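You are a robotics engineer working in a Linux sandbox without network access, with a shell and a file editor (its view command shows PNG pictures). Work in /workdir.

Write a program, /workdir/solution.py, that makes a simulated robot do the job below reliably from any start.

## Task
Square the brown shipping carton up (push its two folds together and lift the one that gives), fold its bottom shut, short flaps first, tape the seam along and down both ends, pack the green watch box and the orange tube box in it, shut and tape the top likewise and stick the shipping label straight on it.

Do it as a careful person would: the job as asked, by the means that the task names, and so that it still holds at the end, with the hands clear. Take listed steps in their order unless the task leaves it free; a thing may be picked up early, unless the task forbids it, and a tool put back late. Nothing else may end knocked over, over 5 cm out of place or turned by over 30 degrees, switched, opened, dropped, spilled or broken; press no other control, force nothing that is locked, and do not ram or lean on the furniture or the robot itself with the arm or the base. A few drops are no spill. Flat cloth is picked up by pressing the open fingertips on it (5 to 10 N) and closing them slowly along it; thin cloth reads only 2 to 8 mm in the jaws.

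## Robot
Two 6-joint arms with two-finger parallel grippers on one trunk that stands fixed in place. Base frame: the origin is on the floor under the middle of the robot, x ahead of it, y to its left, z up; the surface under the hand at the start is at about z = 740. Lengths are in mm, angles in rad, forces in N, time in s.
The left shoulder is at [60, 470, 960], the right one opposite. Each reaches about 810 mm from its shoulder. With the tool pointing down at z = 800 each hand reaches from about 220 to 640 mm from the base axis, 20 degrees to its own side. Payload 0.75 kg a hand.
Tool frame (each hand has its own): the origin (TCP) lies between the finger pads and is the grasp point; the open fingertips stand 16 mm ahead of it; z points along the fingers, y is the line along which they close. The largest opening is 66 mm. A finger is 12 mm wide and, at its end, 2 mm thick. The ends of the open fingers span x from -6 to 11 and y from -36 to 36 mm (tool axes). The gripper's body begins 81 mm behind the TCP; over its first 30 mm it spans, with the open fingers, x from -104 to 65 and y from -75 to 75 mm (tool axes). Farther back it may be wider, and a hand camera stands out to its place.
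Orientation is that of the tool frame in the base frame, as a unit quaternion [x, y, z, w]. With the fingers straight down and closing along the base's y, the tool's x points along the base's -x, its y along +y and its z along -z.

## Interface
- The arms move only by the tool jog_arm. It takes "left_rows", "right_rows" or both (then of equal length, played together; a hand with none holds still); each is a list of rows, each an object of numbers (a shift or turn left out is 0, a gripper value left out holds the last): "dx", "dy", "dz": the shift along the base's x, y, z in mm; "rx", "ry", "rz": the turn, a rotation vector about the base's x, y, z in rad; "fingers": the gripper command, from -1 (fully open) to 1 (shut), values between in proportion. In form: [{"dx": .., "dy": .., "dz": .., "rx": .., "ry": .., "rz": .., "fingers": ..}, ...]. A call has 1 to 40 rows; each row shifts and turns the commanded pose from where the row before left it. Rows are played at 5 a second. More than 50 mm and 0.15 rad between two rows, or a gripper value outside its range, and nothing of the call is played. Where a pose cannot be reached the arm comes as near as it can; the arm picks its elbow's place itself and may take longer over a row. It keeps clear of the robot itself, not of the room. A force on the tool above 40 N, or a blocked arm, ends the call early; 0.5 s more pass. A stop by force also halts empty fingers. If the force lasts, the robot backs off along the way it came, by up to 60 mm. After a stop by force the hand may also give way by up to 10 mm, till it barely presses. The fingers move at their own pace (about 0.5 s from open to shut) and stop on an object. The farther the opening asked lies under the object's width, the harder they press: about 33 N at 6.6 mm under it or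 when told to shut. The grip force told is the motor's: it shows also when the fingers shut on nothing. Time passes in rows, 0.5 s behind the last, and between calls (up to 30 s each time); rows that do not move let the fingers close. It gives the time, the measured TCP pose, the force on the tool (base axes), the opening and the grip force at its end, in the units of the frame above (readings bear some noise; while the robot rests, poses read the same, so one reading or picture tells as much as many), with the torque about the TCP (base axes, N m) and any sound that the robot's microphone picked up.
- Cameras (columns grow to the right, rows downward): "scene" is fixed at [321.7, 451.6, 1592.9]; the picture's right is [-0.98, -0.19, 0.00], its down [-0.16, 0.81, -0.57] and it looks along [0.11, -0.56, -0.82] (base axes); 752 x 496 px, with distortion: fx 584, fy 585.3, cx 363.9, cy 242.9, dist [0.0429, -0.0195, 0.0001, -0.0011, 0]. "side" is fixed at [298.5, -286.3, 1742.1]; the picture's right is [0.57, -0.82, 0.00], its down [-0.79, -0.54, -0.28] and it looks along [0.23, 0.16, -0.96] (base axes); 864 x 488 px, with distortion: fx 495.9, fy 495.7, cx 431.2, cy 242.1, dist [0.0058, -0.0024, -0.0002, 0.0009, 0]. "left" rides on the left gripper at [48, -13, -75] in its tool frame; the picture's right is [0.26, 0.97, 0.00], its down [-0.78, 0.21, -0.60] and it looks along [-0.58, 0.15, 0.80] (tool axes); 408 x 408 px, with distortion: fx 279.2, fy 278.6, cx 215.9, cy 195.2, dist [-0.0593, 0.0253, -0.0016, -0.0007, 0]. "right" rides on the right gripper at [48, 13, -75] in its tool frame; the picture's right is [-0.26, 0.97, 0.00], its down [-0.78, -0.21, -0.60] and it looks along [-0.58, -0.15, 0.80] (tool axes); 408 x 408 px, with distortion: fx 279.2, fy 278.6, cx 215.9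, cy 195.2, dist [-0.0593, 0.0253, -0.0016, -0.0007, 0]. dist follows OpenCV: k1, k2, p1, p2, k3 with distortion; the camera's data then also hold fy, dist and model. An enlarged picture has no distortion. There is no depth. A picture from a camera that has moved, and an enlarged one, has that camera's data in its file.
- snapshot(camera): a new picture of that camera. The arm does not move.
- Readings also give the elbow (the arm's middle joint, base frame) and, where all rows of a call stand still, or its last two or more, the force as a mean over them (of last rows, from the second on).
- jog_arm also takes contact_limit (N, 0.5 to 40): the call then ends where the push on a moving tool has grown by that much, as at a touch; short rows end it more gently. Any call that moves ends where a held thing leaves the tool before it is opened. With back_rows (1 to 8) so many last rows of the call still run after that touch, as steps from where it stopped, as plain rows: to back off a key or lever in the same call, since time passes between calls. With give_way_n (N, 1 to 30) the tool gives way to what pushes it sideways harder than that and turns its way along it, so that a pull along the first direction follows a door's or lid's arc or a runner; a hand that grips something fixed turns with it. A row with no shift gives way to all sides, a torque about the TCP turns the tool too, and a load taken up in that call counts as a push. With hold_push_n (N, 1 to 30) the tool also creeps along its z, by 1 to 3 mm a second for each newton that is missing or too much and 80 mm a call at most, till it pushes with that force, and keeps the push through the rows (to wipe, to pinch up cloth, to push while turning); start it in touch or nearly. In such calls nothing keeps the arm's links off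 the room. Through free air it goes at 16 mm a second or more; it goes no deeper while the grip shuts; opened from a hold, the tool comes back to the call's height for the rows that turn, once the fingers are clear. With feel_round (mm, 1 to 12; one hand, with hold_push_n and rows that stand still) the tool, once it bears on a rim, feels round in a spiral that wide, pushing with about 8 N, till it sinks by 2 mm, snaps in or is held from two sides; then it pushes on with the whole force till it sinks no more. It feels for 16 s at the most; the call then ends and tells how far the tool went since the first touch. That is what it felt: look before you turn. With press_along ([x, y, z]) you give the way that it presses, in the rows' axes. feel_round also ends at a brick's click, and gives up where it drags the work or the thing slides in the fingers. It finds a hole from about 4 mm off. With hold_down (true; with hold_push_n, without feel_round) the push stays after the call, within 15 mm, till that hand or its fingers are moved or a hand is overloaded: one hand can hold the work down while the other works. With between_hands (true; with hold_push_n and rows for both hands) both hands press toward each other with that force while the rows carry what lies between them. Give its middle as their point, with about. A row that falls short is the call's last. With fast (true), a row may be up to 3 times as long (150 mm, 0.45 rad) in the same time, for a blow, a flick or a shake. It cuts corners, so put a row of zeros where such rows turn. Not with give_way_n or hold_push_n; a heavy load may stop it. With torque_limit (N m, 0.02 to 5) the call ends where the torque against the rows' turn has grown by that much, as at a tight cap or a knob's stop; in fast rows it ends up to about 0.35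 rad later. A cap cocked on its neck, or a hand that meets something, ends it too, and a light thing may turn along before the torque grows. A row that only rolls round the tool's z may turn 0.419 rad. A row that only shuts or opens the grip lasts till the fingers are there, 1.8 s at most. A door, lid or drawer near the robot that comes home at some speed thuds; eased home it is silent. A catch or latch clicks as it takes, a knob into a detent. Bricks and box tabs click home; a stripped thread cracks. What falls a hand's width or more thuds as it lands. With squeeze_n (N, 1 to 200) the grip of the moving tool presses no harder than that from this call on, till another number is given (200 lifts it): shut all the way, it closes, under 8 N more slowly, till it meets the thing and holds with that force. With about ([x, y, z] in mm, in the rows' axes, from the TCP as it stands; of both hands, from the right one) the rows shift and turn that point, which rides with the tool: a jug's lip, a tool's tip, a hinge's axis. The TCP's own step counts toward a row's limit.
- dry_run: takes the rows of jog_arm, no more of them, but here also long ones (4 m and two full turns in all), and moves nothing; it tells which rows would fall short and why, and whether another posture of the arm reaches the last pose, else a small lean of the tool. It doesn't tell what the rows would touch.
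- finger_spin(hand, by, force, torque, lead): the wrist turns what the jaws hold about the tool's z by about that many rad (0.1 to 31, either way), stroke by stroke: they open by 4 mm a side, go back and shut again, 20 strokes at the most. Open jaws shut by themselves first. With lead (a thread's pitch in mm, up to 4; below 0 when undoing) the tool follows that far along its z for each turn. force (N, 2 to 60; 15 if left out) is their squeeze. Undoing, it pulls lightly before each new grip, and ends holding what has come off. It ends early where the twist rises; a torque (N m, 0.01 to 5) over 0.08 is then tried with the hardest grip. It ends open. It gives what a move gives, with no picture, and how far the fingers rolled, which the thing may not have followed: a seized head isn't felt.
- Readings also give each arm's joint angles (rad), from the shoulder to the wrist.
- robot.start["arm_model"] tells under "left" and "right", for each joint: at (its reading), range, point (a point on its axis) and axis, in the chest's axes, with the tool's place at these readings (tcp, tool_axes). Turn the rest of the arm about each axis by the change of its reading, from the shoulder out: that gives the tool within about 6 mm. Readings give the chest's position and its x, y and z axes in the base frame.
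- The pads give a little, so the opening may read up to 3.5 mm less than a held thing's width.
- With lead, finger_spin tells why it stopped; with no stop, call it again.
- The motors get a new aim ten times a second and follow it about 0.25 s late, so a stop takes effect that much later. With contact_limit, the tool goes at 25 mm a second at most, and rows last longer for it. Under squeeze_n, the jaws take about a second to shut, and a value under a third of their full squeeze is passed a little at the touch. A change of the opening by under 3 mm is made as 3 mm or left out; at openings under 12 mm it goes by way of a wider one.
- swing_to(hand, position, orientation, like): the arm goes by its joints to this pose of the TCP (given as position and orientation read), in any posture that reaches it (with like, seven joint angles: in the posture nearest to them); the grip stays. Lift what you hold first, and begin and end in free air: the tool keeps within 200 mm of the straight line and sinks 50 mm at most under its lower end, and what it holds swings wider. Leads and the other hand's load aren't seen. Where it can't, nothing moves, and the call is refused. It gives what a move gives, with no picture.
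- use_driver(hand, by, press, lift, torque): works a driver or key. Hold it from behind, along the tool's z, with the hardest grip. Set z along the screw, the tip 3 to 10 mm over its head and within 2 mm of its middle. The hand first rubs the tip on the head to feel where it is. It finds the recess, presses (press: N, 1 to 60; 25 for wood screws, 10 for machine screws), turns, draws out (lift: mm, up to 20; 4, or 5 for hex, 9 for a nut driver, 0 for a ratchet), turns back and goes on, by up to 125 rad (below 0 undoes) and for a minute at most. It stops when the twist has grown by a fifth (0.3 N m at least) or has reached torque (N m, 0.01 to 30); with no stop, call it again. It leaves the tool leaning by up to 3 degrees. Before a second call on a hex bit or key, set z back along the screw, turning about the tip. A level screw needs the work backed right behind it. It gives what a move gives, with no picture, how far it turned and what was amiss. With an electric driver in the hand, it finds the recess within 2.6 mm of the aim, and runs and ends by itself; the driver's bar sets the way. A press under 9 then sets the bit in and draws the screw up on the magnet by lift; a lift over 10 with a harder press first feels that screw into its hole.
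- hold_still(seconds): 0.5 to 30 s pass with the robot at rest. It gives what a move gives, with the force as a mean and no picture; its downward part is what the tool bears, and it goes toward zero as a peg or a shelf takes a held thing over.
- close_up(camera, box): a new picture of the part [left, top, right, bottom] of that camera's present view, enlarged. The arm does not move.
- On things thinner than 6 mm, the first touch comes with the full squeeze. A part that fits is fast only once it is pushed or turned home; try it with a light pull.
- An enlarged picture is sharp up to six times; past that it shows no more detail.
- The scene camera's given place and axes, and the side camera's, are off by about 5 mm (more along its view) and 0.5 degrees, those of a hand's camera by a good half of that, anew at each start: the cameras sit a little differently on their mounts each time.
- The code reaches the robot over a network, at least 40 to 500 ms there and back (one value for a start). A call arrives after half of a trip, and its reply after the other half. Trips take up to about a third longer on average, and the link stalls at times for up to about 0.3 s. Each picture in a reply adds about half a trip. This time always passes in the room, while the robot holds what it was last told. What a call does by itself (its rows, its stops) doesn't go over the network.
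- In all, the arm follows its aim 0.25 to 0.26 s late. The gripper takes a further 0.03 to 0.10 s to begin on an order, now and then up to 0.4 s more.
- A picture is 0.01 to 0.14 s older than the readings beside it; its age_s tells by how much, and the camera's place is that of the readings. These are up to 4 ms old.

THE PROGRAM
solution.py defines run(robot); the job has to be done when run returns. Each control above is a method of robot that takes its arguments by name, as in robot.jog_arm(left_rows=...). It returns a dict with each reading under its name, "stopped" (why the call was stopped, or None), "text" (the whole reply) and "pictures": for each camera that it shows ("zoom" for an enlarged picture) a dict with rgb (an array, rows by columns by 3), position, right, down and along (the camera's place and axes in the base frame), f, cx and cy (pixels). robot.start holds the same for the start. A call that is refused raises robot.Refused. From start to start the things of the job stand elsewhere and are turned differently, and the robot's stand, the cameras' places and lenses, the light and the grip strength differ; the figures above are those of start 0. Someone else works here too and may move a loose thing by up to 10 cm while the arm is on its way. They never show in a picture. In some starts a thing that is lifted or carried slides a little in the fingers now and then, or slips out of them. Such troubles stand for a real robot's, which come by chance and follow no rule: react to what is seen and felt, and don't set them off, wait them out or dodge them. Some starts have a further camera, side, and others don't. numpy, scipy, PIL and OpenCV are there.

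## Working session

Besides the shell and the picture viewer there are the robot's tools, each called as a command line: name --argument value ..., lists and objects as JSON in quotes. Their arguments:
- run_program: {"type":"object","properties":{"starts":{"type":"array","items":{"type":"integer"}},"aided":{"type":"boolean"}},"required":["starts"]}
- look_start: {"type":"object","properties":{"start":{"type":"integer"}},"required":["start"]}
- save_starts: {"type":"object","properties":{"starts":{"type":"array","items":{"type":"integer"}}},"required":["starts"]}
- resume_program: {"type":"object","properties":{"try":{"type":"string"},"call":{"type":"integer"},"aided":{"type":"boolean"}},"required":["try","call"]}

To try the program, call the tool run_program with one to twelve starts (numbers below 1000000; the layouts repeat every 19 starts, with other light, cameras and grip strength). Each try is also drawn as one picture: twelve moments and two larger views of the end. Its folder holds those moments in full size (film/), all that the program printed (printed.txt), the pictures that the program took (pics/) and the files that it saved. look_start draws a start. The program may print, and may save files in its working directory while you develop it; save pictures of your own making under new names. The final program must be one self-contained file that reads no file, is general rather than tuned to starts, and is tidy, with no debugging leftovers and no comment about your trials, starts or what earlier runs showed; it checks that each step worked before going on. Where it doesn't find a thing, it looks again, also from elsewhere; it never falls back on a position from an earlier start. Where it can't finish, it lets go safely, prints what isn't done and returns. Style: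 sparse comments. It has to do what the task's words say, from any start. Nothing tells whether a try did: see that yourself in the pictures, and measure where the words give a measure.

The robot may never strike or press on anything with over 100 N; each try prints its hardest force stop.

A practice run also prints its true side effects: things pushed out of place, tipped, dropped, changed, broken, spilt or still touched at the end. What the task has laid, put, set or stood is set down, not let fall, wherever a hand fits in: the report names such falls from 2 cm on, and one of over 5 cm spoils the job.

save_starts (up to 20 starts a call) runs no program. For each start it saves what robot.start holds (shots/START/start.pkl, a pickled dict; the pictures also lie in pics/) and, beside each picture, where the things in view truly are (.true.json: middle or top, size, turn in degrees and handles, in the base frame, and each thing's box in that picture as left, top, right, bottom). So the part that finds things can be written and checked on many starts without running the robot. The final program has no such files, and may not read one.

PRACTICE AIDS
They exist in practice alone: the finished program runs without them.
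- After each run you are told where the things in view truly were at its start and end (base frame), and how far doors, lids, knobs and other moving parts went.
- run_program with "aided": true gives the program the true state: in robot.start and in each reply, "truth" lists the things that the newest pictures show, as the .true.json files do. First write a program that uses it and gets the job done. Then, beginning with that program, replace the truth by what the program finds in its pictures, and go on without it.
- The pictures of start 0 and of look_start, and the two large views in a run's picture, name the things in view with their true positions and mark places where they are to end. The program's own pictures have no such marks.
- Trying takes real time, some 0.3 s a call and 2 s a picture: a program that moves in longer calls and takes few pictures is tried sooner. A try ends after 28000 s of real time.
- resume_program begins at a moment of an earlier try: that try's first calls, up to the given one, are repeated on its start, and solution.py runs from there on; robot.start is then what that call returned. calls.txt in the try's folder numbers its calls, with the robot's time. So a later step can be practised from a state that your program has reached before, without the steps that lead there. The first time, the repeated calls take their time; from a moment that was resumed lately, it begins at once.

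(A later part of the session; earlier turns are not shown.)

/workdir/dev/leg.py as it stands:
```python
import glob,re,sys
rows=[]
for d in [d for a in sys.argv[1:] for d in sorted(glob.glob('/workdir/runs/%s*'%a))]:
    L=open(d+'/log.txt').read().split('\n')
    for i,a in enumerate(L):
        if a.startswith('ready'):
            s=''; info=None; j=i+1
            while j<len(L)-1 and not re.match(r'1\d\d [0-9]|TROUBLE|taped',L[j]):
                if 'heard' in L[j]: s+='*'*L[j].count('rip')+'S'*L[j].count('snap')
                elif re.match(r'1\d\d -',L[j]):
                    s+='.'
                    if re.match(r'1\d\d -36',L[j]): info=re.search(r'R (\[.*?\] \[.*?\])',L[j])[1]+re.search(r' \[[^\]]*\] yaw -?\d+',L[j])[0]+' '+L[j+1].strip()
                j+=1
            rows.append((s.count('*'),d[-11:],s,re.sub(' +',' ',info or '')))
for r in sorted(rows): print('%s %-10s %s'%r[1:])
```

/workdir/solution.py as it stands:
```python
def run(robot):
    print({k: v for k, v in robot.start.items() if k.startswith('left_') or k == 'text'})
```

```bash
cd /workdir; cat src/75_pack.py src/55_survey.py
```

```text
INSIDE = 6  # the height of the carton's floor


class Packing(Taping):
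    def quarter_roll(self, middle, R0, first):
        """Rolls the carton onto its next face, away from the robot."""
        half = vec(LONG / 2 + CARD, SHORT / 2 + CARD, (HEIGHT + FLAP + CARD) / 2)
        goal, turn = vec(*self.place[:2], 0), wrap(self.place[2] - math.atan2(R0[1, 0], R0[0, 0]))
        steps = [(0, 0, 32), (0, 0, 1)] + [(t, 18, 1) for t in np.linspace(0, 1, 7)] + [(1, 0, 1), (1, 0, 32)]

        def roll(side):
            way = []
            for t, up, off in steps:
                angle = (t + (not first)) * math.pi / 2
                R = rot_z(t * turn) @ R0 @ rot_y(angle)
                centre = (middle + t * (goal - middle)) * (1, 1, 0) + (TABLE + abs(R[2]) @ half + up) * Z
                a = rad(8) * math.cos(angle)
                hand = frame(R @ vec(0, -side * math.cos(a), -math.sin(a)), R[:, 0] * (side if first else -side))
                way.append(with_point(TIP, centre + R @ vec(-35, side * (half[1] + off), 45 if first else -24), hand))
            return way

        self.clasp(roll, R0[:, 1])
        self.things['bulk'] = block(goal + (TABLE + 108) * Z, rot_z(self.place[2]), (186, 157, 217))

    def turn_over(self):
        x, y, yaw = self.place
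        if self.carton and self.carton.lower[LEFT] < 45:
            self.quarter_roll(self.carton.p, self.carton.R, True)
            self.carton = None
        if not self.carton:
            self.quarter_roll(vec(x, y, 0), rot_z(yaw), False)
            del self.things['bulk']
            self.carton = Carton(vec(x, y, TABLE + HEIGHT + 2), rot_z(yaw), 0, (0, 0, 0, 0), (90, 90, 90, 90))
            self.note('turned')
        self.park(self.left)
        self.see_carton(self.right)

    def grips(self, name, tilts):
        """Ways to hold a box by its long sides, as poses in its own frame, the better ones first."""
        for along, cost in ((-12, 0), (0, 0), (12, 2), (-20, 4)):
            for tilt in tilts:
                yield with_point(TIP, vec(along, 0, GOODS[name][2] / 2 - 15), fork(-X, 90 - tilt)), cost

    def plan_packing(self, name, floor, spots):
        """The arm and its grip, and where the carton is to stand while it takes the box."""
        self.places, best = self.free_places(), (-99, None)
        cartons = [self.carton] + [self.carton.moved(place) for place in self.places]
        for arm in (self.left, self.right):
            for grip, cost in self.grips(name, (18, 24, 12, 6)):
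                if best[0] > 7 - cost:
                    break
                takes = [min(10, self.taking(arm, name, grip, carton)[0]) for carton in cartons]
                if max(takes) < 0:
                    continue
                for j, under in enumerate(cartons):
                    put = self.putting(arm, name, grip, under, floor, spots(arm))[0]
                    for i, take in enumerate(takes):
                        worth = min(take, put) - cost - 3 * (i > 0) - 3 * (i != j) - 0.1 * (i + j)
                        if min(take, put) >= 0 and worth > best[0] and (i == j or (arm is self.left and j > 0)):
                            best = worth, (arm, grip, cartons[i].pose)
        self.planned((name, round(best[0], 1), best[1] and (best[1][0].name, best[1][1][0], best[1][1][1][:, 2], best[1][2])))
        return best[1]

    def taking(self, arm, name, grip, carton):
        pose, things = self.poses[name], self.around(arm, (name, 'arm', 'carton'), [carton.panels()])
        centre = on_table(pose, (self.floors[name] + GOODS[name][2] / 2) * Z)
        ways = [[(centre + B @ grip[0] + up * Z, B @ grip[1]) for up in (75, 40, 0)] for B in (rot_z(pose[2]), rot_z(pose[2] + math.pi))]
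        return max(((*self.rate(arm, way, things, min(66, GOODS[name][1] + 14)), way) for way in ways), key=lambda t: t[0])

    def putting(self, arm, name, grip, carton, floor, spots):
        size, held, tried = GOODS[name], arm.held, []
        arm.held = placed(block(np.zeros(3), np.eye(3), size), -grip[1].T @ grip[0], grip[1].T)
        for x, y, yaw in spots:
            centre, B = carton.at(x, y, 0) * (1, 1, 0) + (floor + size[2] / 2) * Z, carton.R @ rot_z(rad(yaw))
            way = [(centre + B @ grip[0] + carton.R @ vec(0, back * arm.side, up), B @ grip[1]) for back, up in ((35, 945 - floor), (12, 870 - floor), (0, 45), (0, 0))]
            tried.append((*self.rate(arm, way, carton.panels()[:8], size[1] + 6, enough=10), way, arm.held))
        arm.held = held
        return max(tried, key=lambda t: t[0])

    def holds(self, arm, name):
        return abs(arm.opening - GOODS[name][1] + 1.5) < 4

    def check_grip(self, arm, name):
        if not self.holds(arm, name):
            raise Trouble('the %s box is not in the hand' % name)

    def grasp(self, arm, name, grip):
        rig = self.rig
        arm.tip = np.zeros(3)
        self.park(self.other(arm))
        _, q, way = self.taking(arm, name, grip, self.carton)
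        self.travel(arm, q, max(OPEN, 1 - (GOODS[name][1] + 14) / 33))
        self.still_there(name)
        for pose in way[1:]:
            rig.move({arm: [pose]}, step=12)
            rig.settle(arm)
        rig.go(arm, grip=SHUT, rest=7, squeeze_n=10)
        self.note('gripped')
        self.check_grip(arm, name)
        self.hold(arm, self.things.pop(name))
        self.carried = arm, name, way
        return way

    def set_down(self, arm, name, way):
        """Lowers the held box to the last of these poses, and comes back without it."""
        rig = self.rig
        rig.move({arm: way[:-1]}, step=15)
        rig.settle(arm)
        rig.move({arm: [(way[-1][0] + 12 * Z, way[-1][1])]}, step=10)
        self.note('low')
        rig.move({arm: [(way[-1][0] - 4 * Z, None)]}, step=3, rest=2)
        self.note('set')
        arm.let_go()
        self.carried = None
        rig.go(arm, grip=1 - (GOODS[name][1] + 8) / 33, rest=3, squeeze_n=200)
        rig.move({arm: way[-2::-1]}, step=15)
        self.note('packed')

    def set_back(self):
        arm, name, way = self.carried
        self.travel(arm, arm.solve(*way[0])[0])
        self.set_down(arm, name, way)
        self.lay(name, self.poses[name])

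    def pull_clear(self, name, more=solids()):
        """Sets a box that is hemmed in down where there is more room round it."""
        tried = [(self.taking(arm, name, grip, self.carton)[0] - cost, arm, grip) for arm in (self.left, self.right) for grip, cost in self.grips(name, (32, 18, 0))]
        room, arm, grip = max(tried, key=lambda t: t[0])
        if room < -6:
            raise Trouble('no hand can take the %s box' % name)
        board, raised = self.things['board'], self.floors[name] > 0
        others = np.concatenate([self.around(arm, (name, 'table', 'arm') + ('board',) * raised), more])
        _, q, way = self.taking(arm, name, grip, self.carton)

        def worth(d):
            middle = on_table(self.poses[name], 5 * Z) + d
            if middle[0] < self.edge + 50 or arm.trace([(p + d, R) for p, R in way], q)[0] < 0.03:
                return -99
            if raised and gaps(block(middle, np.eye(3), (4, 4, 4)), board)[0] > 0:
                return -99
            return gaps(placed(self.things[name], d, np.eye(3)), others)[0] - 0.15 * norm(d)

        d = max(grid((-90, 90), (-90, 90), 0, 15), key=worth)
        self.planned(('pull', name, round(room), d))
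        self.grasp(arm, name, grip)
        self.set_down(arm, name, [(way[-1][0] + shift, way[-1][1]) for shift in (14 * Z, d + 14 * Z, d)])
        self.leave(arm, 60 * Z)
        self.lay(name, self.poses[name] + d)

    def see_inside(self, name):
        """The box's place in the carton's frame, or None if it is not in there."""
        self.see_carton(self.right)
        box = self.carton
        for attempt in range(2):
            points = box.p + grid((-70, 70), (-40, 40), -50, 35) @ box.R.T
            self.watch(self.right, points, 300, attempt > 0, steep=True)
            views, fits = self.views(points), []
            for floor in {INSIDE, INSIDE + GOODS['green'][2] * (name == 'orange')}:
                model = box_model(name, floor)
                shown = [view.without(above(box.panels()[:8], TABLE + floor + GOODS[name][2])) for view in views]
                pose, clear, _ = model.fit(shown, model.search(shown, box.p - (85, 55, 0), box.p + (85, 55, 0), 9, np.radians(range(0, 360, 15))))
                like = model.resemblance(shown, pose)
                self.matched(name, shown, pose, clear, _, like)
                fits += [(like * clear, pose)] * int(like > 0.15 and clear > 0.36)
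            if fits:
                return (on_table(max(fits, key=lambda fit: fit[0])[1], 0 * Z) - box.p) @ box.R
        return None

    def pick(self, name, floor, spots):
        for _ in range(3):
            self.park(self.right)
            self.find(name, self.left, 1, 280)
            self.park(self.left)
            plan = self.plan_packing(name, floor, spots)
            if plan:
                break
            self.pull_clear(name)
        else:
            raise Trouble('no hand can put the %s box into the carton' % name)
        arm, self.grip, place = plan
        self.bring_carton(place)
        way = self.grasp(arm, name, self.grip)
        self.tried.add(name)
        self.rig.move({arm: way[:1]}, step=15, rest=3)
        self.note('lifted')

    def pack(self, name, floor, spots):
        if not self.carried:
            spot = self.see_inside(name) if name in self.tried else None
            if spot is not None:
                return spot
            self.pick(name, floor, spots)
        arm = self.carried[0]
        self.check_grip(arm, name)
        for within in (8, 3) if arm is self.left else ():
            places = [self.carton.pose] + self.places
            rooms = [self.putting(arm, name, self.grip, self.carton.moved(place), floor, spots(arm))[0] - 5 * (i > 0) - 0.1 * i for i, place in enumerate(places)]
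            if np.argmax(rooms):
                self.travel(arm, arm.solve(vec(340, 260, 980), arm.goal[1])[0])
                self.bring_carton(places[np.argmax(rooms)], within)
        room, q, way, arm.held = self.putting(arm, name, self.grip, self.carton, floor, spots(arm))
        if room < -4:
            self.set_back()
            raise Trouble('the %s box does not go in' % name)
        self.park(self.other(arm))
        self.travel(arm, q)
        self.check_grip(arm, name)
        self.carton_still_there()
        self.rig.settle(arm)
        self.set_down(arm, name, way)
        self.park(self.left)
        spot = self.see_inside(name)
        if spot is None:
            raise Trouble('the %s box is not in the carton' % name)
        return spot

    def free_places(self):
        """Places for the carton, from as near to the left arm as the things allow towards the right."""
        things, places = np.concatenate([s for name, s in self.things.items() if name != 'table']), []
        for x in (max(self.edge + 115, 370), max(self.edge + 80, 305)):
            ys = [y for y in range(-50, -330, -5) if gaps(block(vec(x, y, TABLE + 50), np.eye(3), (217, 157, 90)), things)[0] > 12]
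            places += [(x, y, 0.0) for y in (ys[:1] if places else ys[::9][:4])]
        return places

    def packed(self, name):
        self.things.pop(name, None)
        self.poses.pop(name, None)

    def pack_green(self):
        """The boxes go one on the other in the middle, where the short flaps pass them."""
        self.stack = self.pack('green', TABLE + INSIDE, lambda arm: [(x, y * arm.side, yaw * arm.side) for yaw in (90, 105) for y in (-17, -8) for x in (0, -6)])
        self.packed('green')

    def pack_orange(self):
        x, y, _ = self.stack
        self.pack('orange', TABLE + INSIDE + GOODS['green'][2], lambda arm: [(x, np.clip(y, -8, 8), 90 * arm.side)])
        self.packed('orange')
        self.choose_place()


# How each thing looks, the region in which it is sought, the step of the search and the yaws.
SOUGHT = {'flat': (flat_model(), (280, -520), (640, 120), 20, np.arange(0, 180, 8)),
          'leaflet': (leaflet_model(), (650, -520), (960, 120), 20, np.arange(-30, 31, 6)),
          'gun': (gun_model(), (280, -780), (660, -230), 12, np.arange(-64, 65, 8)),
          'label': (label_model(), (440, -160), (720, 360), 10, np.arange(-48, 49, 8)),
          'green': (box_model('green'), (210, -130), (600, 420), 9, np.arange(0, 360, 15)),
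          'orange': (box_model('orange'), (210, -130), (600, 420), 8, np.arange(0, 360, 15)),
          'board': (board_model(), (270, -60), (540, 360), 15, np.arange(-40, 41, 8))}
SHAPES = {'flat': block(6 * Z, np.eye(3), (SPAN, 258, 12)), 'leaflet': leaflet_solids(), 'gun': placed(GUN, 29 * Z, np.eye(3)),
          'label': np.concatenate([block(vec(26, 0, FEEDER[2] / 2), np.eye(3), FEEDER), block(FEEDER[2] * Z, np.eye(3), (*LABEL, 2))]),
          'board': block(BOARD[2] / 2 * Z, np.eye(3), BOARD),
          **{name: block((BOARD[2] + size[2] / 2) * Z, np.eye(3), size) for name, size in GOODS.items()}}


class Surveying(Hands):
    def view(self, name, P=None, half=0):
        cam = self.rig.zoom(name, P, half) if half and name not in HANDS else self.rig.look(name)
        free = free_view(self.rig, cam)
        if name not in self.grey:
            self.grey[name] = table_tone(cam, free)
        return View(cam, free, self.grey[name])

    def views(self, points, least=0.25):
        """Pictures from all cameras that see enough of these points."""
        middle = points.mean(0)
        half = np.linalg.norm(points - middle, axis=1).max() + 70
        near = [h for h in HANDS if norm(self.rig.arms[h].point - middle) < 520]
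        return [self.view(name, middle, half) for name in [*self.rig.fixed, *near] if self.share(name, points) >= least]

    def watch(self, arm, points, distance, anew=False, steep=False):
        """Takes the hand to where its camera sees the points and the arm hides few of them from the fixed cameras."""
        postures = view_postures(arm, points.mean(0), distance, self.rng, 0.4 if steep else 0.85) + [arm.goal_q] * (not anew and not steep)
        ways = np.array([norm((q - arm.goal_q) * (3, 3, 2, 1, 1.5, 0.7)) for q in postures])
        picks = np.argsort(abs(ways - 2.5 * anew))[:50]
        gap = clearance(arm, [postures[i] for i in picks], self.around(arm), 66)
        worth = {i: sum((1.5 if name == arm.name else 1) * self.share(name, points, {arm: postures[i]}) for name in (arm.name, *self.rig.fixed))
                 - 0.12 * abs(ways[i] - 2.5 * anew) for i in picks[gap > 35]}
        if worth and ways[max(worth, key=worth.get)]:
            self.travel(arm, postures[max(worth, key=worth.get)], None if len(arm.held) else OPEN)

    def lay(self, name, pose):
        self.poses[name] = pose
        self.things[name] = placed(SHAPES[name], on_table(pose, 0 * Z), rot_z(pose[2]))

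    def match(self, name, views, near=None):
        """The thing's pose in these pictures, first sought near its last place, or None."""
        model, low, high, step, yaws = SOUGHT[name]
        others = [self.things[n] for n in self.poses if n in self.things and n not in (name, 'board') and not {n, name} <= set(GOODS)]
        others.append(above(self.carton.panels(), TABLE + 45) if self.carton else solids())
        views = [view.without(np.concatenate(others)) for view in views]
        for wide in [False] * (near is not None) + [True]:
            guesses = model.search(views, low, high, step, np.radians(yaws)) if wide else [near]
            if name == 'flat' and wide:
                guesses = [guesses[0], guesses[0] + (0, 0, math.pi)]
            pose, clear, shown = model.fit(views, guesses, 1.5 * step)
            if name in GOODS:  # it may rest on the board, on the table or on both
                fits = {floor: box_model(name, floor).fit(views, [pose], 8) for floor in (9, 4, 0)}
                self.floors[name] = max(fits, key=lambda floor: fits[floor][1] + 0.003 * floor)
                pose, clear, shown = fits[self.floors[name]]
            like = model.resemblance(views, pose)
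            self.matched(name, views, pose, clear, shown, like)
            if shown > 0.4 and clear > (0.3 if name == 'leaflet' else 0.38) and like > (0.06 if name in ('leaflet', 'orange') else 0.15):
                return vec(*pose[:2], wrap(pose[2]))
        return None

    def matched(self, *found):
        pass

    def find(self, name, arm, first=0, distance=340):
        """Looks for a thing from where the hands are, and then from elsewhere."""
        _, low, high, _, _ = SOUGHT[name]
        for attempt in range(first, 5):
            if name in self.things and attempt < 2:
                points = self.things[name][:, :8].reshape(-1, 3)
                points = np.vstack([points, (points + points.mean(0)) / 2])
            else:
                points, distance = grid(*(np.array([low, high]).T * 0.8 + np.add(low, high)[:, None] * 0.1), TABLE + 30, 70), 430
            if attempt:
                self.watch(arm, points, distance, attempt > 1)
            self.seen = self.views(points)
            pose = self.match(name, self.seen, self.poses.get(name))
            if pose is not None:
                self.lay(name, pose)
                return pose
        raise Trouble('the %s is not to be seen' % name)

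    def still_there(self, name, within=9):
        """A last look from close by, before the hand closes in."""
        before = self.poses[name]
        pose = self.match(name, self.views(block_edges(self.things[name], 40)[:, :3]), before)
        if pose is not None and (norm((pose - before)[:2]) > within or abs(math.sin(pose[2] - before[2])) > within / 75):
            self.lay(name, pose)
            raise Trouble('the %s has been moved' % name)

    def carton_points(self):
        return inner_points(self.carton.panels()[:8], 90)

    def see_carton(self, arm, bends=True):
        """Measures the opened carton; the hand goes to look, and looks again from elsewhere if need be."""
        for attempt in range(5):
            points = self.carton_points()
            self.watch(arm, np.vstack([points, WORK[::3]]) if attempt > 1 else points, 400 + 20 * attempt, attempt > 0)
            self.seen = self.views(points)
            for wide in (False, True):
                box, clear, shown = fit_carton(self.seen, self.carton, wide, bends)
                self.fitted(box, clear, shown, arm)
                if clear > 0.31 - 0.02 * attempt and shown > 0.6:
                    self.carton = box
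                    return
        raise Trouble('the carton is not to be seen standing')

    def fitted(self, *found):
        pass

    def carton_still_there(self):
        self.seen = self.views(self.carton_points())
        pose, clear, shown = carton_model(self.carton).fit(self.seen, [self.carton.pose], 5)
        self.fitted(self.carton.moved(pose), clear, shown, None)
        if shown > 0.4 and clear < 0.21:
            raise Trouble('the carton has been moved')

    def calibrate(self):
        """Finds the arms' and cameras' errors from pictures of the flat carton."""
        rig = self.rig

        def sight(name, pose, wide):
            cam = self.view(name, on_table(pose, 0 * Z), 270).cam
            found = match_flat(cam, free_view(rig, cam), pose, wide)
            return [(name, cam, found)] if found else []

        pose = self.poses['flat']
        for _ in range(3):
            sights = [s for name in rig.fixed for s in sight(name, pose, 18)]
            for arm, side in ((self.left, 1), (self.right, -1)):
                target = on_table(pose, side * np.clip(-200 - side * pose[1], 0, 100) * np.sign(math.sin(pose[2])) * X)
                postures = view_postures(arm, target, 335, self.rng)
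                self.park(self.other(arm))
                postures = telling_views(arm, [q for q, gap in zip(postures, clearance(arm, postures, self.around(arm), 66)) if gap > 40], 6)
                while postures:
                    self.travel(arm, postures.pop(int(np.argmin([abs(q - arm.goal_q).sum() for q in postures]))), OPEN)
                    sights += sight(arm.name, pose, 48)
            self.watch(self.right, on_table(pose, grid((-170, 170), (-120, 120), 5, 60)), 430)
            now = self.match('flat', [self.view(name) for name in rig.fixed], pose)
            if now is not None and norm((now - pose) * (1, 1, 200)) > 12:
                pose = now
            elif min(sum(name == hand for name, _, _ in sights) for hand in HANDS) >= 4:
                pose, misfit = self.adjust(pose, sights)
                if max(misfit) < 1.5:
                    return self.lay('flat', pose)
        raise Trouble('the arms could not be measured against the cameras')

    def adjust(self, pose, sights):
        return adjust(self.rig, pose, sights)

    def survey(self):
        rig, left, right = self.rig, self.left, self.right
        self.things = {'table': solids(corners((180, 1100), (-900, 900), (300, TABLE))), 'unseen': solids(corners((180, 1100), (-900, 900), (TABLE, TABLE + 90))),
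                       'leaflet': placed(leaflet_solids(500), vec(725, -200, TABLE), np.eye(3))}
        self.park(left)
        for attempt in range(3):
            self.watch(right, WORK, 430, attempt > 0)
            views = [self.view(name) for name in rig.fixed]
            for name in ('flat', 'leaflet'):
                pose = self.match(name, views)
                if pose is not None:
                    self.lay(name, pose)
            if 'flat' in self.poses:
                break
        else:
            raise Trouble('the flat carton is not to be seen')
        self.calibrate()
        seen = []
        for arm, names, region in ((right, ['gun'], grid((320, 600), (-680, -400), TABLE + 30, 70)),
                                   (left, ['label', 'green', 'orange', 'board'], grid((280, 640), (-20, 300), TABLE + 30, 70))):
            self.watch(arm, region, 420)
            views = self.views(region)
            seen += views
            for name in names:
                pose = self.match(name, views)
                self.lay(name, self.find(name, arm, 1) if pose is None else pose)
        seen += [self.view(name) for name in rig.fixed]
        pose = self.match('leaflet', seen, self.poses.get('leaflet'))
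        if pose is not None:
            self.lay('leaflet', pose)
        self.edge = table_edge([view.without(np.concatenate([self.things[name] for name in self.poses])) for view in seen])
        del self.things['unseen']
        self.park(left)
```

```bash
cd /workdir; cat dev/xjob.py; cat dev/mk.sh dev/lg dev/exp.py; ls runs | tail -20
```

```text
class Counting:
    def __init__(self, robot, n=0):
        self.robot, self.n, self.start, self.Refused = robot, n, robot.start, robot.Refused

    def __getattr__(self, name):
        f = getattr(self.robot, name)
        def call(**k):
            self.n += 1
            return f(**k)
        return call


def tblock(t, grow=0):
    return block(vec(*t['centre']), rot_z(rad(t['yaw'])), vec(*t['size']) + grow)


class Truthful:
    def note(self, tag=''):
        c = self.true_carton(False)
        loc = (lambda a: (a.point - c.p) @ c.R) if c else (lambda a: a.point)
        if SIM: return
        print('%-10s t=%.0f' % (tag, self.rig.last['time_s']), *[v for a in (self.left, self.right) if not c or norm(loc(a)) < 330 for v in (a.name[0].upper(), np.round(loc(a)).astype(int), np.round(a.force).astype(int))], 'op %.1f %.1f' % (self.left.opening, self.right.opening),
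              *((np.round(c.p).astype(int), 'yaw %.0f tilt %.0f skew %.0f' % (np.degrees(np.arctan2(c.R[1, 0], c.R[0, 0])), np.degrees(np.arccos(c.R[2, 2])), c.skew), np.round(np.nan_to_num(c.upper, nan=999)).astype(int), np.round(np.nan_to_num(c.lower, nan=999)).astype(int)) if c else (angs(), [TR['carton'].get(k) for k in ('centre', 'yaw', 'tilt')])))
        if tag in ('gripped', 'lifted', 'low', 'set', 'packed') and c:
            print('      ', *[v for n in ('green watch box', 'orange tube box') if n in TR for v in (n[:5], np.round((vec(*TR[n]['centre']) - c.p) @ c.R), TR[n]['yaw'], TR[n]['tilt'])], 'op', self.left.opening, self.rig.last['left_grip_force'])
        if tag in getattr(self, 'labels', ()):
            arm = self.left
            self.rig.zoom('scene', self.carton.at(0, 30, 20), 130)
            t = TR.get('shipping label'); print('      label', t and {k: t[k] for k in ('centre', 'yaw', 'tilt', 'size', 'foot_top_z') if k in t}, t and c and np.round((vec(*t['centre']) - c.p) @ c.R), arm.opening)
        if tag in getattr(self, 'shots', ()):
            self.rig.look('scene')
        if tag in getattr(self, 'zooms', ()):
            for n in self.rig.fixed: self.rig.zoom(n, self.carton.p, 190)
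        if self.right.weight[0] and 'handles' in TR.get('red tape gun', {}) and c:
            p, R = self.right.pose; G = R @ GUN_HOLD.T; t = TR['red tape gun']; c0 = vec(*t['centre'])
            turn = np.cross(unit(G @ vec(-93.4, -17, 0)), unit(vec(*t['handles'][0]) - c0)); roller = c0 + rot(turn) @ G @ ROLLER
            print('      roller', np.round((roller - c.p) @ c.R).astype(int), 'off in gun', np.round((roller - p - G @ (ROLLER - GUN_GRIP)) @ G).astype(int), 'turn', np.round(np.degrees(turn @ G), 1), 'T', np.round(self.rig.last['right_torque'], 1))

    def chosen(self, arm, way_for, best):
        print('  choose', arm.name, getattr(way_for, 'func', way_for).__name__, 'room %.1f' % best[0], tuple(getattr(o, '__name__', o) for o in best[1]), best[3])
        if best[0] < 8:
            things, how = self.asked; q = best[3]; T = things(*best[1]) if callable(things) else things
            for i, pose in enumerate(best[2]):
                q, room = arm.solve(*pose, q); parts = arm_solids(arm, q, np.broadcast_to(how.get('opening'), len(best[2]))[i]); k = how.get('skip', 0)
                g = gaps(parts[k:], T); h = gaps(parts[:-2], TRUNK) - 10; j = gaps(T, parts[k:]).argmin()
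                if min(g.min(), h.min(), 150 * room, 150 * (abs(q[4]) - 0.25)) < best[0] + 4 or room < 0:
                    print('     pose', i, pose[0], 'q', q, 'room %.2f' % room, 'part', g.argmin() + k, 'gap %.1f' % g.min(), 'to', T[j, :8].mean(0), 'trunk', h.argmin(), '%.1f' % h.min())

    def choose(self, arm, way_for, options, things, least=2, **how):
        self.asked = things, how
        return super().choose(arm, way_for, options, things, least, **how)

    def true_carton(self, look=True):
        if SIM: return self.carton
        if look:
            self.rig.look('scene')
        t = lambda n, k: vec(*TR['carton ' + n][k])
        try:
            f, b = vec(*TR['carton']['centre']), t('back wall', 'centre')
            down = unit(t('left wall', 'axis')); ex = unit(t('left wall', 'pivot') - t('back wall', 'pivot'))
        except KeyError:
            return None
        a = lambda n: TR.get('carton ' + n + ' flap', {}).get('now', np.nan)
        bottom, top = ([a(w + ' ' + e) for w in ('left', 'front', 'right', 'back')] for e in ('bottom', 'top'))
        if abs(down[2]) < 0.7: return None
        R = frame(down, np.cross(down, ex)); skew = 90 - ang('left wall')
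        if down[2] < 0:
            R = R * (-1, 1, -1); skew = -skew
            bottom, top = [[v[2], v[1], v[0], v[3]] for v in (top, bottom)]
        return Carton((f + b) / 2 + 53 * R[:, 2], R, skew, bottom, top)

    def dump(self, tag, views, **more):
        self.dumps = getattr(self, 'dumps', 0) + 1
        if not SIM: pickle.dump(dict(views=pack_views(views), TR=TR, things=self.things, poses=self.poses, **more), open('d%03d_%s.pkl' % (self.dumps, tag), 'wb'))

    def matched(self, name, views, pose, clear, shown, like):
        t = true_pose(name); sym = 180 if name in GOODS else 360
        print('  match %-7s' % name, np.round(pose[:2]).astype(int), '%4.0f' % np.degrees(pose[2]), 'views %d clear %.2f shown %.1f like %.2f' % (len(views), clear, shown, like),
              '' if t is None else 'err %s %.0f' % (np.round(pose[:2] - t[:2]).astype(int), (np.degrees(pose[2] - t[2]) + sym / 2) % sym - sym / 2))
        self.dump(name, views, pose=pose)

    def adjust(self, pose, sights):
        pose, mis = super().adjust(pose, sights)
        print('  calib', [n[0] for n, _, _ in sights], np.round(mis, 1).tolist())
        if 'carton left wall' in TR or 'carton' in TR:
            GAUGE[:] = np.zeros(3), 0.0
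            TR.update({n: gauged(t) for n, t in RAW.items()}); t = true_flat()
            GAUGE[1] = wrap(pose[2] - t[2]); GAUGE[0] = np.r_[pose[:2] - rot_z(GAUGE[1])[:2, :2] @ t[:2], 0]
            TR.update({n: gauged(t) for n, t in RAW.items()})
            print('  gauge', pose[:2] - t[:2], np.degrees(GAUGE[1]).round(2))
        return pose, mis

    def see_raised_flap(self):
        if SIM:
            self.n_flap = getattr(self, 'n_flap', -44) + 44; return self.poses['flat'], self.n_flap
        pose, a = super().see_raised_flap()
        print('  flap', a, 'true', -TR.get('carton back bottom flap', {}).get('now', 0))
        self.dump('flap', self.seen, pose=pose)
        return pose, a

    def recover(self, why):
        print('TROUBLE', why); self.note('trouble')
        if SIM: raise why
        return super().recover(why)

    def planned(self, what):
        print('  planned', what)

    def survey(self):
        if not SIM:
            super().survey(); print('  edge', self.edge); return
        self.edge = LAYOUT['edge']; self.floors = dict(green=9, orange=9)
        self.things = {'table': solids(corners((180, 1100), (-900, 900), (300, TABLE)))}
        for n, p in LAYOUT['poses'].items(): self.lay(n, p)
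        self.park(self.left); self.park(self.right)

    def still_there(self, name, within=9):
        return self.poses[name] if SIM else super().still_there(name, within)

    def find(self, name, arm, first=0, distance=340):
        if not SIM: return super().find(name, arm, first, distance)
        self.lay(name, self.poses[name])
        if first: self.watch(arm, self.things[name][:, :8].reshape(-1, 3), distance)
        return self.poses[name]

    def carton_still_there(self):
        if not SIM: super().carton_still_there()

    def label_askew(self):
        return 0 if SIM else super().label_askew()

    def begin_tape(self):
        if SIM: self.rig.sounds = type('L', (list,), dict(clear=lambda s: None))(['rip'])
        r = super().begin_tape()
        if not r: print('  TAPE not begun')
        return r

    def finish_tape(self):
        return super().finish_tape() or SIM

    def see_inside(self, name):
        if SIM: return vec(0, -12, 0)
        spot = super().see_inside(name); print('  inside', name, spot); return spot

    def see_carton(self, arm, bends=True):
        if SIM: return self.watch(arm, self.carton_points(), 400)
        prior, ok = self.carton, True
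        try:
            super().see_carton(arm, bends)
        except Trouble:
            if not (CRUTCH and self.true_carton(False)): raise
            ok = False
        c = self.true_carton(False)
        if c:
            c.upper = np.where(np.isnan(c.upper), self.carton.upper, c.upper)
            if not ok or norm((c.pose - self.carton.pose) * (1, 1, 100)) > 7 or abs(c.upper - self.carton.upper).max() > 14 or abs(c.skew - self.carton.skew) > 5:
                print('  VISION FAIL')
                if CRUTCH: self.carton = prior.moved(c.pose).but(skew=c.skew, upper=c.upper)
        self.note('seen')

    def fitted(self, box, clear, shown, arm):
        c = self.true_carton(False)
        print('  fit%s views %d clear %.2f shown %.1f' % (' ' if arm else '?', len(self.seen), clear, shown),
              *(('err', np.round(box.p - c.p).astype(int), '%.0f skew %.0f' % (np.degrees(wrap(box.yaw - c.yaw)), box.skew - c.skew), np.round(np.nan_to_num(box.upper - c.upper)).astype(int)) if c else (box.pose, box.skew, box.upper)))
        self.dump('carton', self.seen, prior=self.carton.__dict__, true=c and c.__dict__, arm=bool(arm))

    def taped(self, *what):
        print('  TAPE', what)


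CRUTCH = False
SIM = NO_SIDE = False


def freeze(v):
    if isinstance(v, Carton): return ('Carton', v.__dict__)
    if isinstance(v, Camera): return ('Camera', {k: x for k, x in v.__dict__.items() if k not in ('rgb', 'given')}, v.rgb.shape)
    if isinstance(v, Arm): return ('Arm', v.name)
    if isinstance(v, tuple) and v and isinstance(v[0], Arm): return None
    return v


def thaw(v, rig):
    if isinstance(v, tuple) and v and isinstance(v[0], str):
        if v[0] == 'Carton': return Carton(**v[1])
        if v[0] == 'Arm': return rig.arms[v[1]]
        if v[0] == 'Camera':
            cam = Camera.__new__(Camera); cam.__dict__.update(v[1]); cam.rgb = np.zeros(v[2], np.uint8); return cam
    return v


def xrun(robot, cls, stages, state=None):
    """Runs the stages, with a checkpoint after each."""
    if NO_SIDE and 'side' in robot.start.get('pictures', {}): del robot.start['pictures']['side']
    robot = Counting(robot)
    job = cls(robot); rig = job.rig; JOBS.append(job)
    done = []
    if state:
        d = pickle.loads(zlib.decompress(state))
        robot.n, done = d['n'], d['done']
        RAW.update(d['RAW']); GAUGE[:] = d['GAUGE']; TR.update({n: gauged(t) for n, t in RAW.items()})
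        for h, a in rig.arms.items():
            a.__dict__.update({k: thaw(v, rig) for k, v in d['arms'][h].items()}); a.read(robot.start) if not SIM else None
        rig.fixed_err = d['fixed_err']; rig.fixed = {n: thaw(c, rig) for n, c in d['fixed'].items()}
        for k, v in d['job'].items(): setattr(job, k, thaw(v, rig))
        if SIM:
            for a in rig.arms.values(): robot.robot.sync(a)
    rig.heard(robot.start)
    for i, (name, step) in enumerate(job.steps()[:stages]):
        if i < len(done): continue
        print('==', i, name, 't=%.0f' % rig.last['time_s'], 'calls', robot.n, 'cpu %.0f' % time.process_time())
        try:
            job.persist(step)
        except Trouble as e:
            print('GAVE UP', e); job.note('trouble')
            if SIM: raise
            return job
        done.append(name)
        plain = {k: freeze(v) for k, v in job.__dict__.items() if k not in ('rig', 'left', 'right', 'shots', 'asked', 'seen')}
        d = dict(n=robot.n, done=done, RAW=RAW, GAUGE=GAUGE, arms={h: {k: freeze(v) for k, v in a.__dict__.items()} for h, a in rig.arms.items()}, fixed_err=rig.fixed_err, job=plain,
                 fixed={n: freeze(c) for n, c in rig.fixed.items()})
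        open('ck%02d.pkl' % i, 'wb').write(zlib.compress(pickle.dumps(d)))
    print('== end t=%.0f' % rig.last['time_s'], 'calls', robot.n, 'cpu %.0f' % time.process_time())
    return job
#!/bin/bash
# mk.sh [run-dir-prefix stage]   (embeds the checkpoint after that stage)
cd /workdir; cat src/[0-8]*.py dev/xlib.py dev/xjob.py > solution.py
python3 - "$@" >> solution.py <<'P'
import sys,glob,pickle,zlib
a=sys.argv[1:]
if len(a)>1:
    d=sorted(glob.glob('/workdir/runs/%s'%a[0]) or glob.glob('/workdir/runs/%s*'%a[0]))[-1]; b=open(d+'/ck%02d.pkl'%int(a[1]),'rb').read()
    print('STATE =',repr(b)); s=pickle.loads(zlib.decompress(b)); sys.stderr.write('resume %s call %d after %s\n'%(d.split('/')[-1],s['n'],s['done'][-1]))
else: print('STATE = None')
P
cat dev/exp.py >> solution.py; python3 -m py_compile solution.py
#!/bin/bash
# lg [run prefix] [grep pattern]
r=${1:-$(ls /workdir/runs | tail -1 | cut -c1-3)}
for d in $(ls -dv /workdir/runs/${r}*); do echo "#### $(basename $d)"; grep -E "${2:-.}" $d/log.txt; grep -A12 Traceback $d/printed.txt | tail -8; done
class Dev(Truthful, Job):
    labels = ('laying',)


def run(robot):
    xrun(robot, Dev, 99, STATE)
058_start52
058_start55
058_start56
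059_start48
060_start48
061_start39
061_start40
061_start41
061_start43
061_start44
061_start46
061_start48
061_start49
061_start50
061_start52
061_start54
061_start55
062_start48
063_start48
064_start48
```

```bash
cd /workdir; python3 dev/leg.py 061 2>&1 | cut -c1-200 | head -60; cat dev/nearpic.py; cat dev/legs.py
```

```text
061_start43 ..*....    [104 0 -35] [10 3 -5] [367 -99 848] yaw 1 roller [121 14 -40] off in gun [ 8 16 -14] turn [-0.6 3.1 5.3] T [-0. -0.6 -0.1]
061_start41 .*..*.     [115 0 -40] [ 6 0 -7] [ 387 -111 922] yaw 2 roller [121 -1 -38] off in gun [-1 7 1] turn [ 0. -0. 2.6] T [ 0.2 -0.7 -0.1]
061_start49 ...*...*.  [106 -1 -34] [10 2 -4] [ 373 -121 922] yaw 2 roller [122 -1 -37] off in gun [ 5 16 0] turn [-0.1 0.8 5. ] T [ 0.1 -0.6 0. ]
061_start54 ..*.*.     [111 -3 -39] [ 6 0 -7] [ 368 -102 848] yaw -0 roller [120 -1 -42] off in gun [ 4 8 -1] turn [-0.1 0.4 2.6] T [ 0.1 -0.6 -0.1]
061_start55 ..*..*.    [107 0 -39] [ 6 1 -7] [ 400 -107 922] yaw 3 roller [120 12 -39] off in gun [ 3 12 -12] turn [-0.5 2.5 3.9] T [ 0.1 -0.7 -0.1]
061_start39 ..*.*.*.   [109 -3 -38] [ 5 1 -7] [ 371 -108 922] yaw 0 roller [121 -4 -38] off in gun [ 3 11 1] turn [-0. 0.2 3.6] T [ 0.1 -0.7 -0.1]
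061_start40 ..*.*.*.   [107 -2 -38] [ 5 1 -7] [ 404 -111 922] yaw 5 roller [122 0 -39] off in gun [ 3 15 -2] turn [-0.1 0.3 4.7] T [ 0.2 -0.7 -0.1]
061_start43 ...*.*.*.  [ 99 3 -38] [ 6 1 -7] [ 373 -111 922] yaw 5 roller [121 1 -39] off in gun [ 4 21 3] turn [-0.1 0.3 6.9] T [ 0.2 -0.7 -0.2]
061_start46 .*..*.*    [120 -6 -38] [ 6 1 -7] [ 371 -139 922] yaw 2 roller [120 3 -38] off in gun [ 0 0 -9] turn [-0.2 1.1 0.5] T [ 0.1 -0.8 -0.1]
061_start50 *.*S..*.   [116 -2 -39] [ 6 1 -7] [ 402 -100 848] yaw 2 roller [120 0 -37] off in gun [-1 4 -2] turn [-0.1 0.5 2. ] T [ 0.1 -0.8 -0.1]
061_start50 *...*S..*. [104 0 -36] [ 7 2 -8] [ 410 -121 848] yaw 7 roller [120 7 -38] off in gun [ 5 15 -7] turn [-0.4 2.1 5.3] T [ 0.2 -0.8 -0.1]
061_start50 ..*.*..*.  [105 -3 -37] [ 6 1 -6] [ 410 -109 922] yaw 5 roller [121 -2 -36] off in gun [ 2 16 0] turn [-0.1 0.5 5.5] T [ 0.1 -0.7 -0.1]
061_start50 ...*..*.*  [ 97 0 -34] [ 7 3 -7] [ 416 -144 848] yaw 15 roller [121 -1 -35] off in gun [ 5 23 1] turn [-0.1 0.4 7.5] T [ 0.3 -0.8 -0.1]
061_start50 ...*...*.* [ 99 3 -35] [11 4 -5] [ 406 -119 848] yaw 9 roller [121 2 -34] off in gun [ 3 21 1] turn [-0. 0.3 7.2] T [ 0.2 -0.7 0. ]
061_start54 ..*.*.*.   [111 -2 -39] [ 6 2 -6] [ 370 -107 922] yaw 2 roller [120 3 -38] off in gun [ 1 9 -6] turn [-0.3 1.7 3.2] T [ 0.1 -0.7 -0.1]
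061_start41 *.*S..*.*  [116 -4 -40] [ 5 1 -7] [399 -79 848] yaw -1 roller [120 -3 -38] off in gun [-2 4 -1] turn [-0.1 0.4 1.7] T [ 0.1 -0.8 -0.1]
061_start46 **S.*..*.  [119 -2 -39] [ 5 1 -8] [ 372 -142 848] yaw -0 roller [121 2 -38] off in gun [-1 2 -4] turn [-0. 0.1 1. ] T [ 0.1 -0.7 0. ]
061_start50 *.*S.*..*. [111 -1 -39] [ 6 1 -7] [ 401 -100 848] yaw 2 roller [119 5 -38] off in gun [ 1 8 -5] turn [-0.3 1.5 3.3] T [ 0.1 -0.8 -0.1]
061_start39 .*.*S.*.*.* [113 -3 -37] [ 5 0 -7] [364 -99 848] yaw 0 roller [119 1 -41] off in gun [ 5 5 -4] turn [-0.1 0.8 1.8] T [ 0.1 -0.8 -0.1]
061_start40 .**S..*.*.* [108 -4 -39] [ 5 0 -7] [395 -99 848] yaw -1 roller [122 0 -39] off in gun [ 2 14 -3] turn [-0.1 0.7 4.4] T [ 0.1 -0.7 -0.1]
061_start49 *.*S.*.*.* [117 -5 -39] [ 7 1 -8] [ 364 -102 848] yaw 1 roller [121 1 -42] off in gun [ 3 3 -6] turn [-0.2 1.2 1.3] T [ 0.1 -0.8 -0.1]
061_start49 .*.*S.*..*.* [106 0 -34] [10 3 -5] [ 370 -122 848] yaw 4 roller [122 2 -36] off in gun [ 4 15 -2] turn [-0.2 1.3 4.9] T [ 0. -0.7 0.1]
061_start50 .*..*S..*.******** [100 -1 -37] [10 3 -6] [ 413 -138 848] yaw 16 roller [120 2 -37] off in gun [ 4 20 -3] turn [-0.3 1.5 6.7] T [ 0.4 -0.7 -0.1]
061_start43 ...*..*.***********SS [ 98 1 -36] [ 5 2 -7] [370 -98 848] yaw 2 roller [121 1 -36] off in gun [ 4 23 1] turn [-0.1 0.5 7.3] T [ 0.1 -0.7 -0.1]
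061_start43 *...S...*..*.***********SS [ 98 1 -36] [ 5 2 -7] [370 -98 848] yaw 2 roller [121 1 -36] off in gun [ 4 23 1] turn [-0.1 0.5 7.3] T [ 0.1 -0.7 -0.1]
exec(open('/workdir/dev/off2.py').read())
import glob,re
ims=[]
for r in sorted(glob.glob('/workdir/runs/%s*'%sys.argv[1])):
    fs=sorted(glob.glob(r+'/d*.pkl')); n=0; last=None; seen=set()
    for l in open(r+'/log.txt'):
        if re.match(r'  (fit|match|flap)',l): n+=1; last=n
        if l.startswith('  TAPE'):
            d=undump(fs[last-1]); box=Carton(**d['true']); P=box.at(-108.5,0,-30)
            key=box.p[2]>880,'True' in l
            if key in seen: continue
            seen.add(key)
            v=max(d['views'],key=lambda v:unit(v.cam.pos-P)@-box.R[:,0])
            im=rect(v.cam,box.at(-108.5,0,0),-box.R[:,1],Z,(-60,60),(-100,20),s=2,grid=0)
            cv2.putText(im,r.split('start')[1]+' '+'tb'[int(key[0])]+' '+'FT'[key[1]],(5,20),0,0.6,(255,255,0),2); ims.append(im)
save(tile(ims,7,200,200))
exec(open('/workdir/dev/off2.py').read())
import glob
ims=[]
for r in sorted(glob.glob('/workdir/runs/%s*'%sys.argv[1])):
    best=None
    for f in sorted(glob.glob(r+'/d*_carton.pkl')):
        d=pickle.load(open(f,'rb')); t=d['true']
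        if t and d['arm'] and t['p'][2]<870:
            box=Carton(**t); P=box.at(-108.5,0,-53)
            for i,v in enumerate(d['views']):
                w=unit(v['cam']['pos']-P)@-box.R[:,0]/norm(v['cam']['pos']-P)**0.3
                if best is None or w>best[0]: best=w,f,i,box
    if best:
        w,f,i,box=best; v=undump(f)['views'][i]
        im=rect(v.cam,box.at(-108.5,0,0),-box.R[:,1],Z,(-80,80),(-115,10),s=2,grid=0)
        cv2.putText(im,r.split('start')[1],(5,20),0,0.7,(255,255,0),2); ims.append(im)
save(tile(ims,4,320,250))
```

```bash
cd /workdir; dev/lg 061 "^== end|TROUBLE|GAVE|VISION|TAPE|askew|force on" | cut -c1-170
```

```text
#### 061_start39
  TAPE (np.True_,)
  TAPE (np.True_,)
  planned ('askew', 0.5426632176965893)
== end t=1334 calls 715 cpu 71
#### 061_start40
  TAPE (np.True_,)
  TAPE (np.True_,)
  planned ('askew', 0.0)
== end t=1170 calls 715 cpu 69
#### 061_start41
TROUBLE the flat carton could not be brought within reach
TROUBLE the flap did not come up
TROUBLE the flap did not come up
  TAPE (np.True_,)
  TAPE (np.True_,)
  planned ('askew', 0.27133160884829466)
== end t=1525 calls 999 cpu 88
#### 061_start43
  TAPE (np.True_,)
TROUBLE something slipped out of the right hand
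  TAPE not begun
  TAPE (np.True_,)
  planned ('askew', 0.27133160884829466)
== end t=1568 calls 844 cpu 80
#### 061_start44
TROUBLE something slipped out of the right hand
TROUBLE something slipped out of the right hand
GAVE UP the right hand cannot reach [ 536. -469.  925.]
#### 061_start46
  TAPE (np.True_,)
  TAPE (np.True_,)
  planned ('askew', 0.5426632176965893)
== end t=1272 calls 817 cpu 95
#### 061_start48
TROUBLE the left hand was held up (None)
GAVE UP the left hand was held up (stopped in row 23 (left hand): the arm was blocked; the commanded pose is now the measured one)
#### 061_start49
  TAPE (np.True_,)
  TAPE (False,)
  TAPE (np.True_,)
  planned ('askew', -0.008564922049464137)
== end t=1306 calls 829 cpu 72
#### 061_start50
  TAPE (np.True_,)
  TAPE (False,)
  TAPE (False,)
TROUBLE the right wrist cannot swing over (it found no way there; nothing moved)
TROUBLE the right wrist cannot swing over (it found no way there; nothing moved)
TROUBLE the right wrist cannot swing over (it found no way there; nothing moved)
TROUBLE the right wrist cannot swing over (it found no way there; nothing moved)
GAVE UP the right wrist cannot swing over (it found no way there; nothing moved)
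#### 061_start52
TROUBLE the right hand has no room
TROUBLE the right hand has no room
TROUBLE the right hand has no room
  NOTE stopped in row 3 (right hand): the force on the tool passed its limit at 52 N (the readings are from after the stop); the commanded pose is now the measured one
TROUBLE the right hand has no room
GAVE UP the right hand has no room
#### 061_start54
  TAPE (np.True_,)
  TAPE (np.True_,)
  planned ('askew', 1.0853264353931786)
== end t=1172 calls 698 cpu 66
#### 061_start55
TROUBLE the carton is not to be seen standing
GAVE UP the carton is not to be seen standing
```

```bash
cd /workdir; python3 dev/nearpic.py 061; cp v/a.png v/b.png; python3 dev/legs.py 061
```

```text
Traceback (most recent call last):
  File "/workdir/dev/nearpic.py", line 9, in <module>
    d=undump(fs[last-1]); box=Carton(**d['true']); P=box.at(-108.5,0,-30)
                                       ~^^^^^^^^
KeyError: 'true'
```

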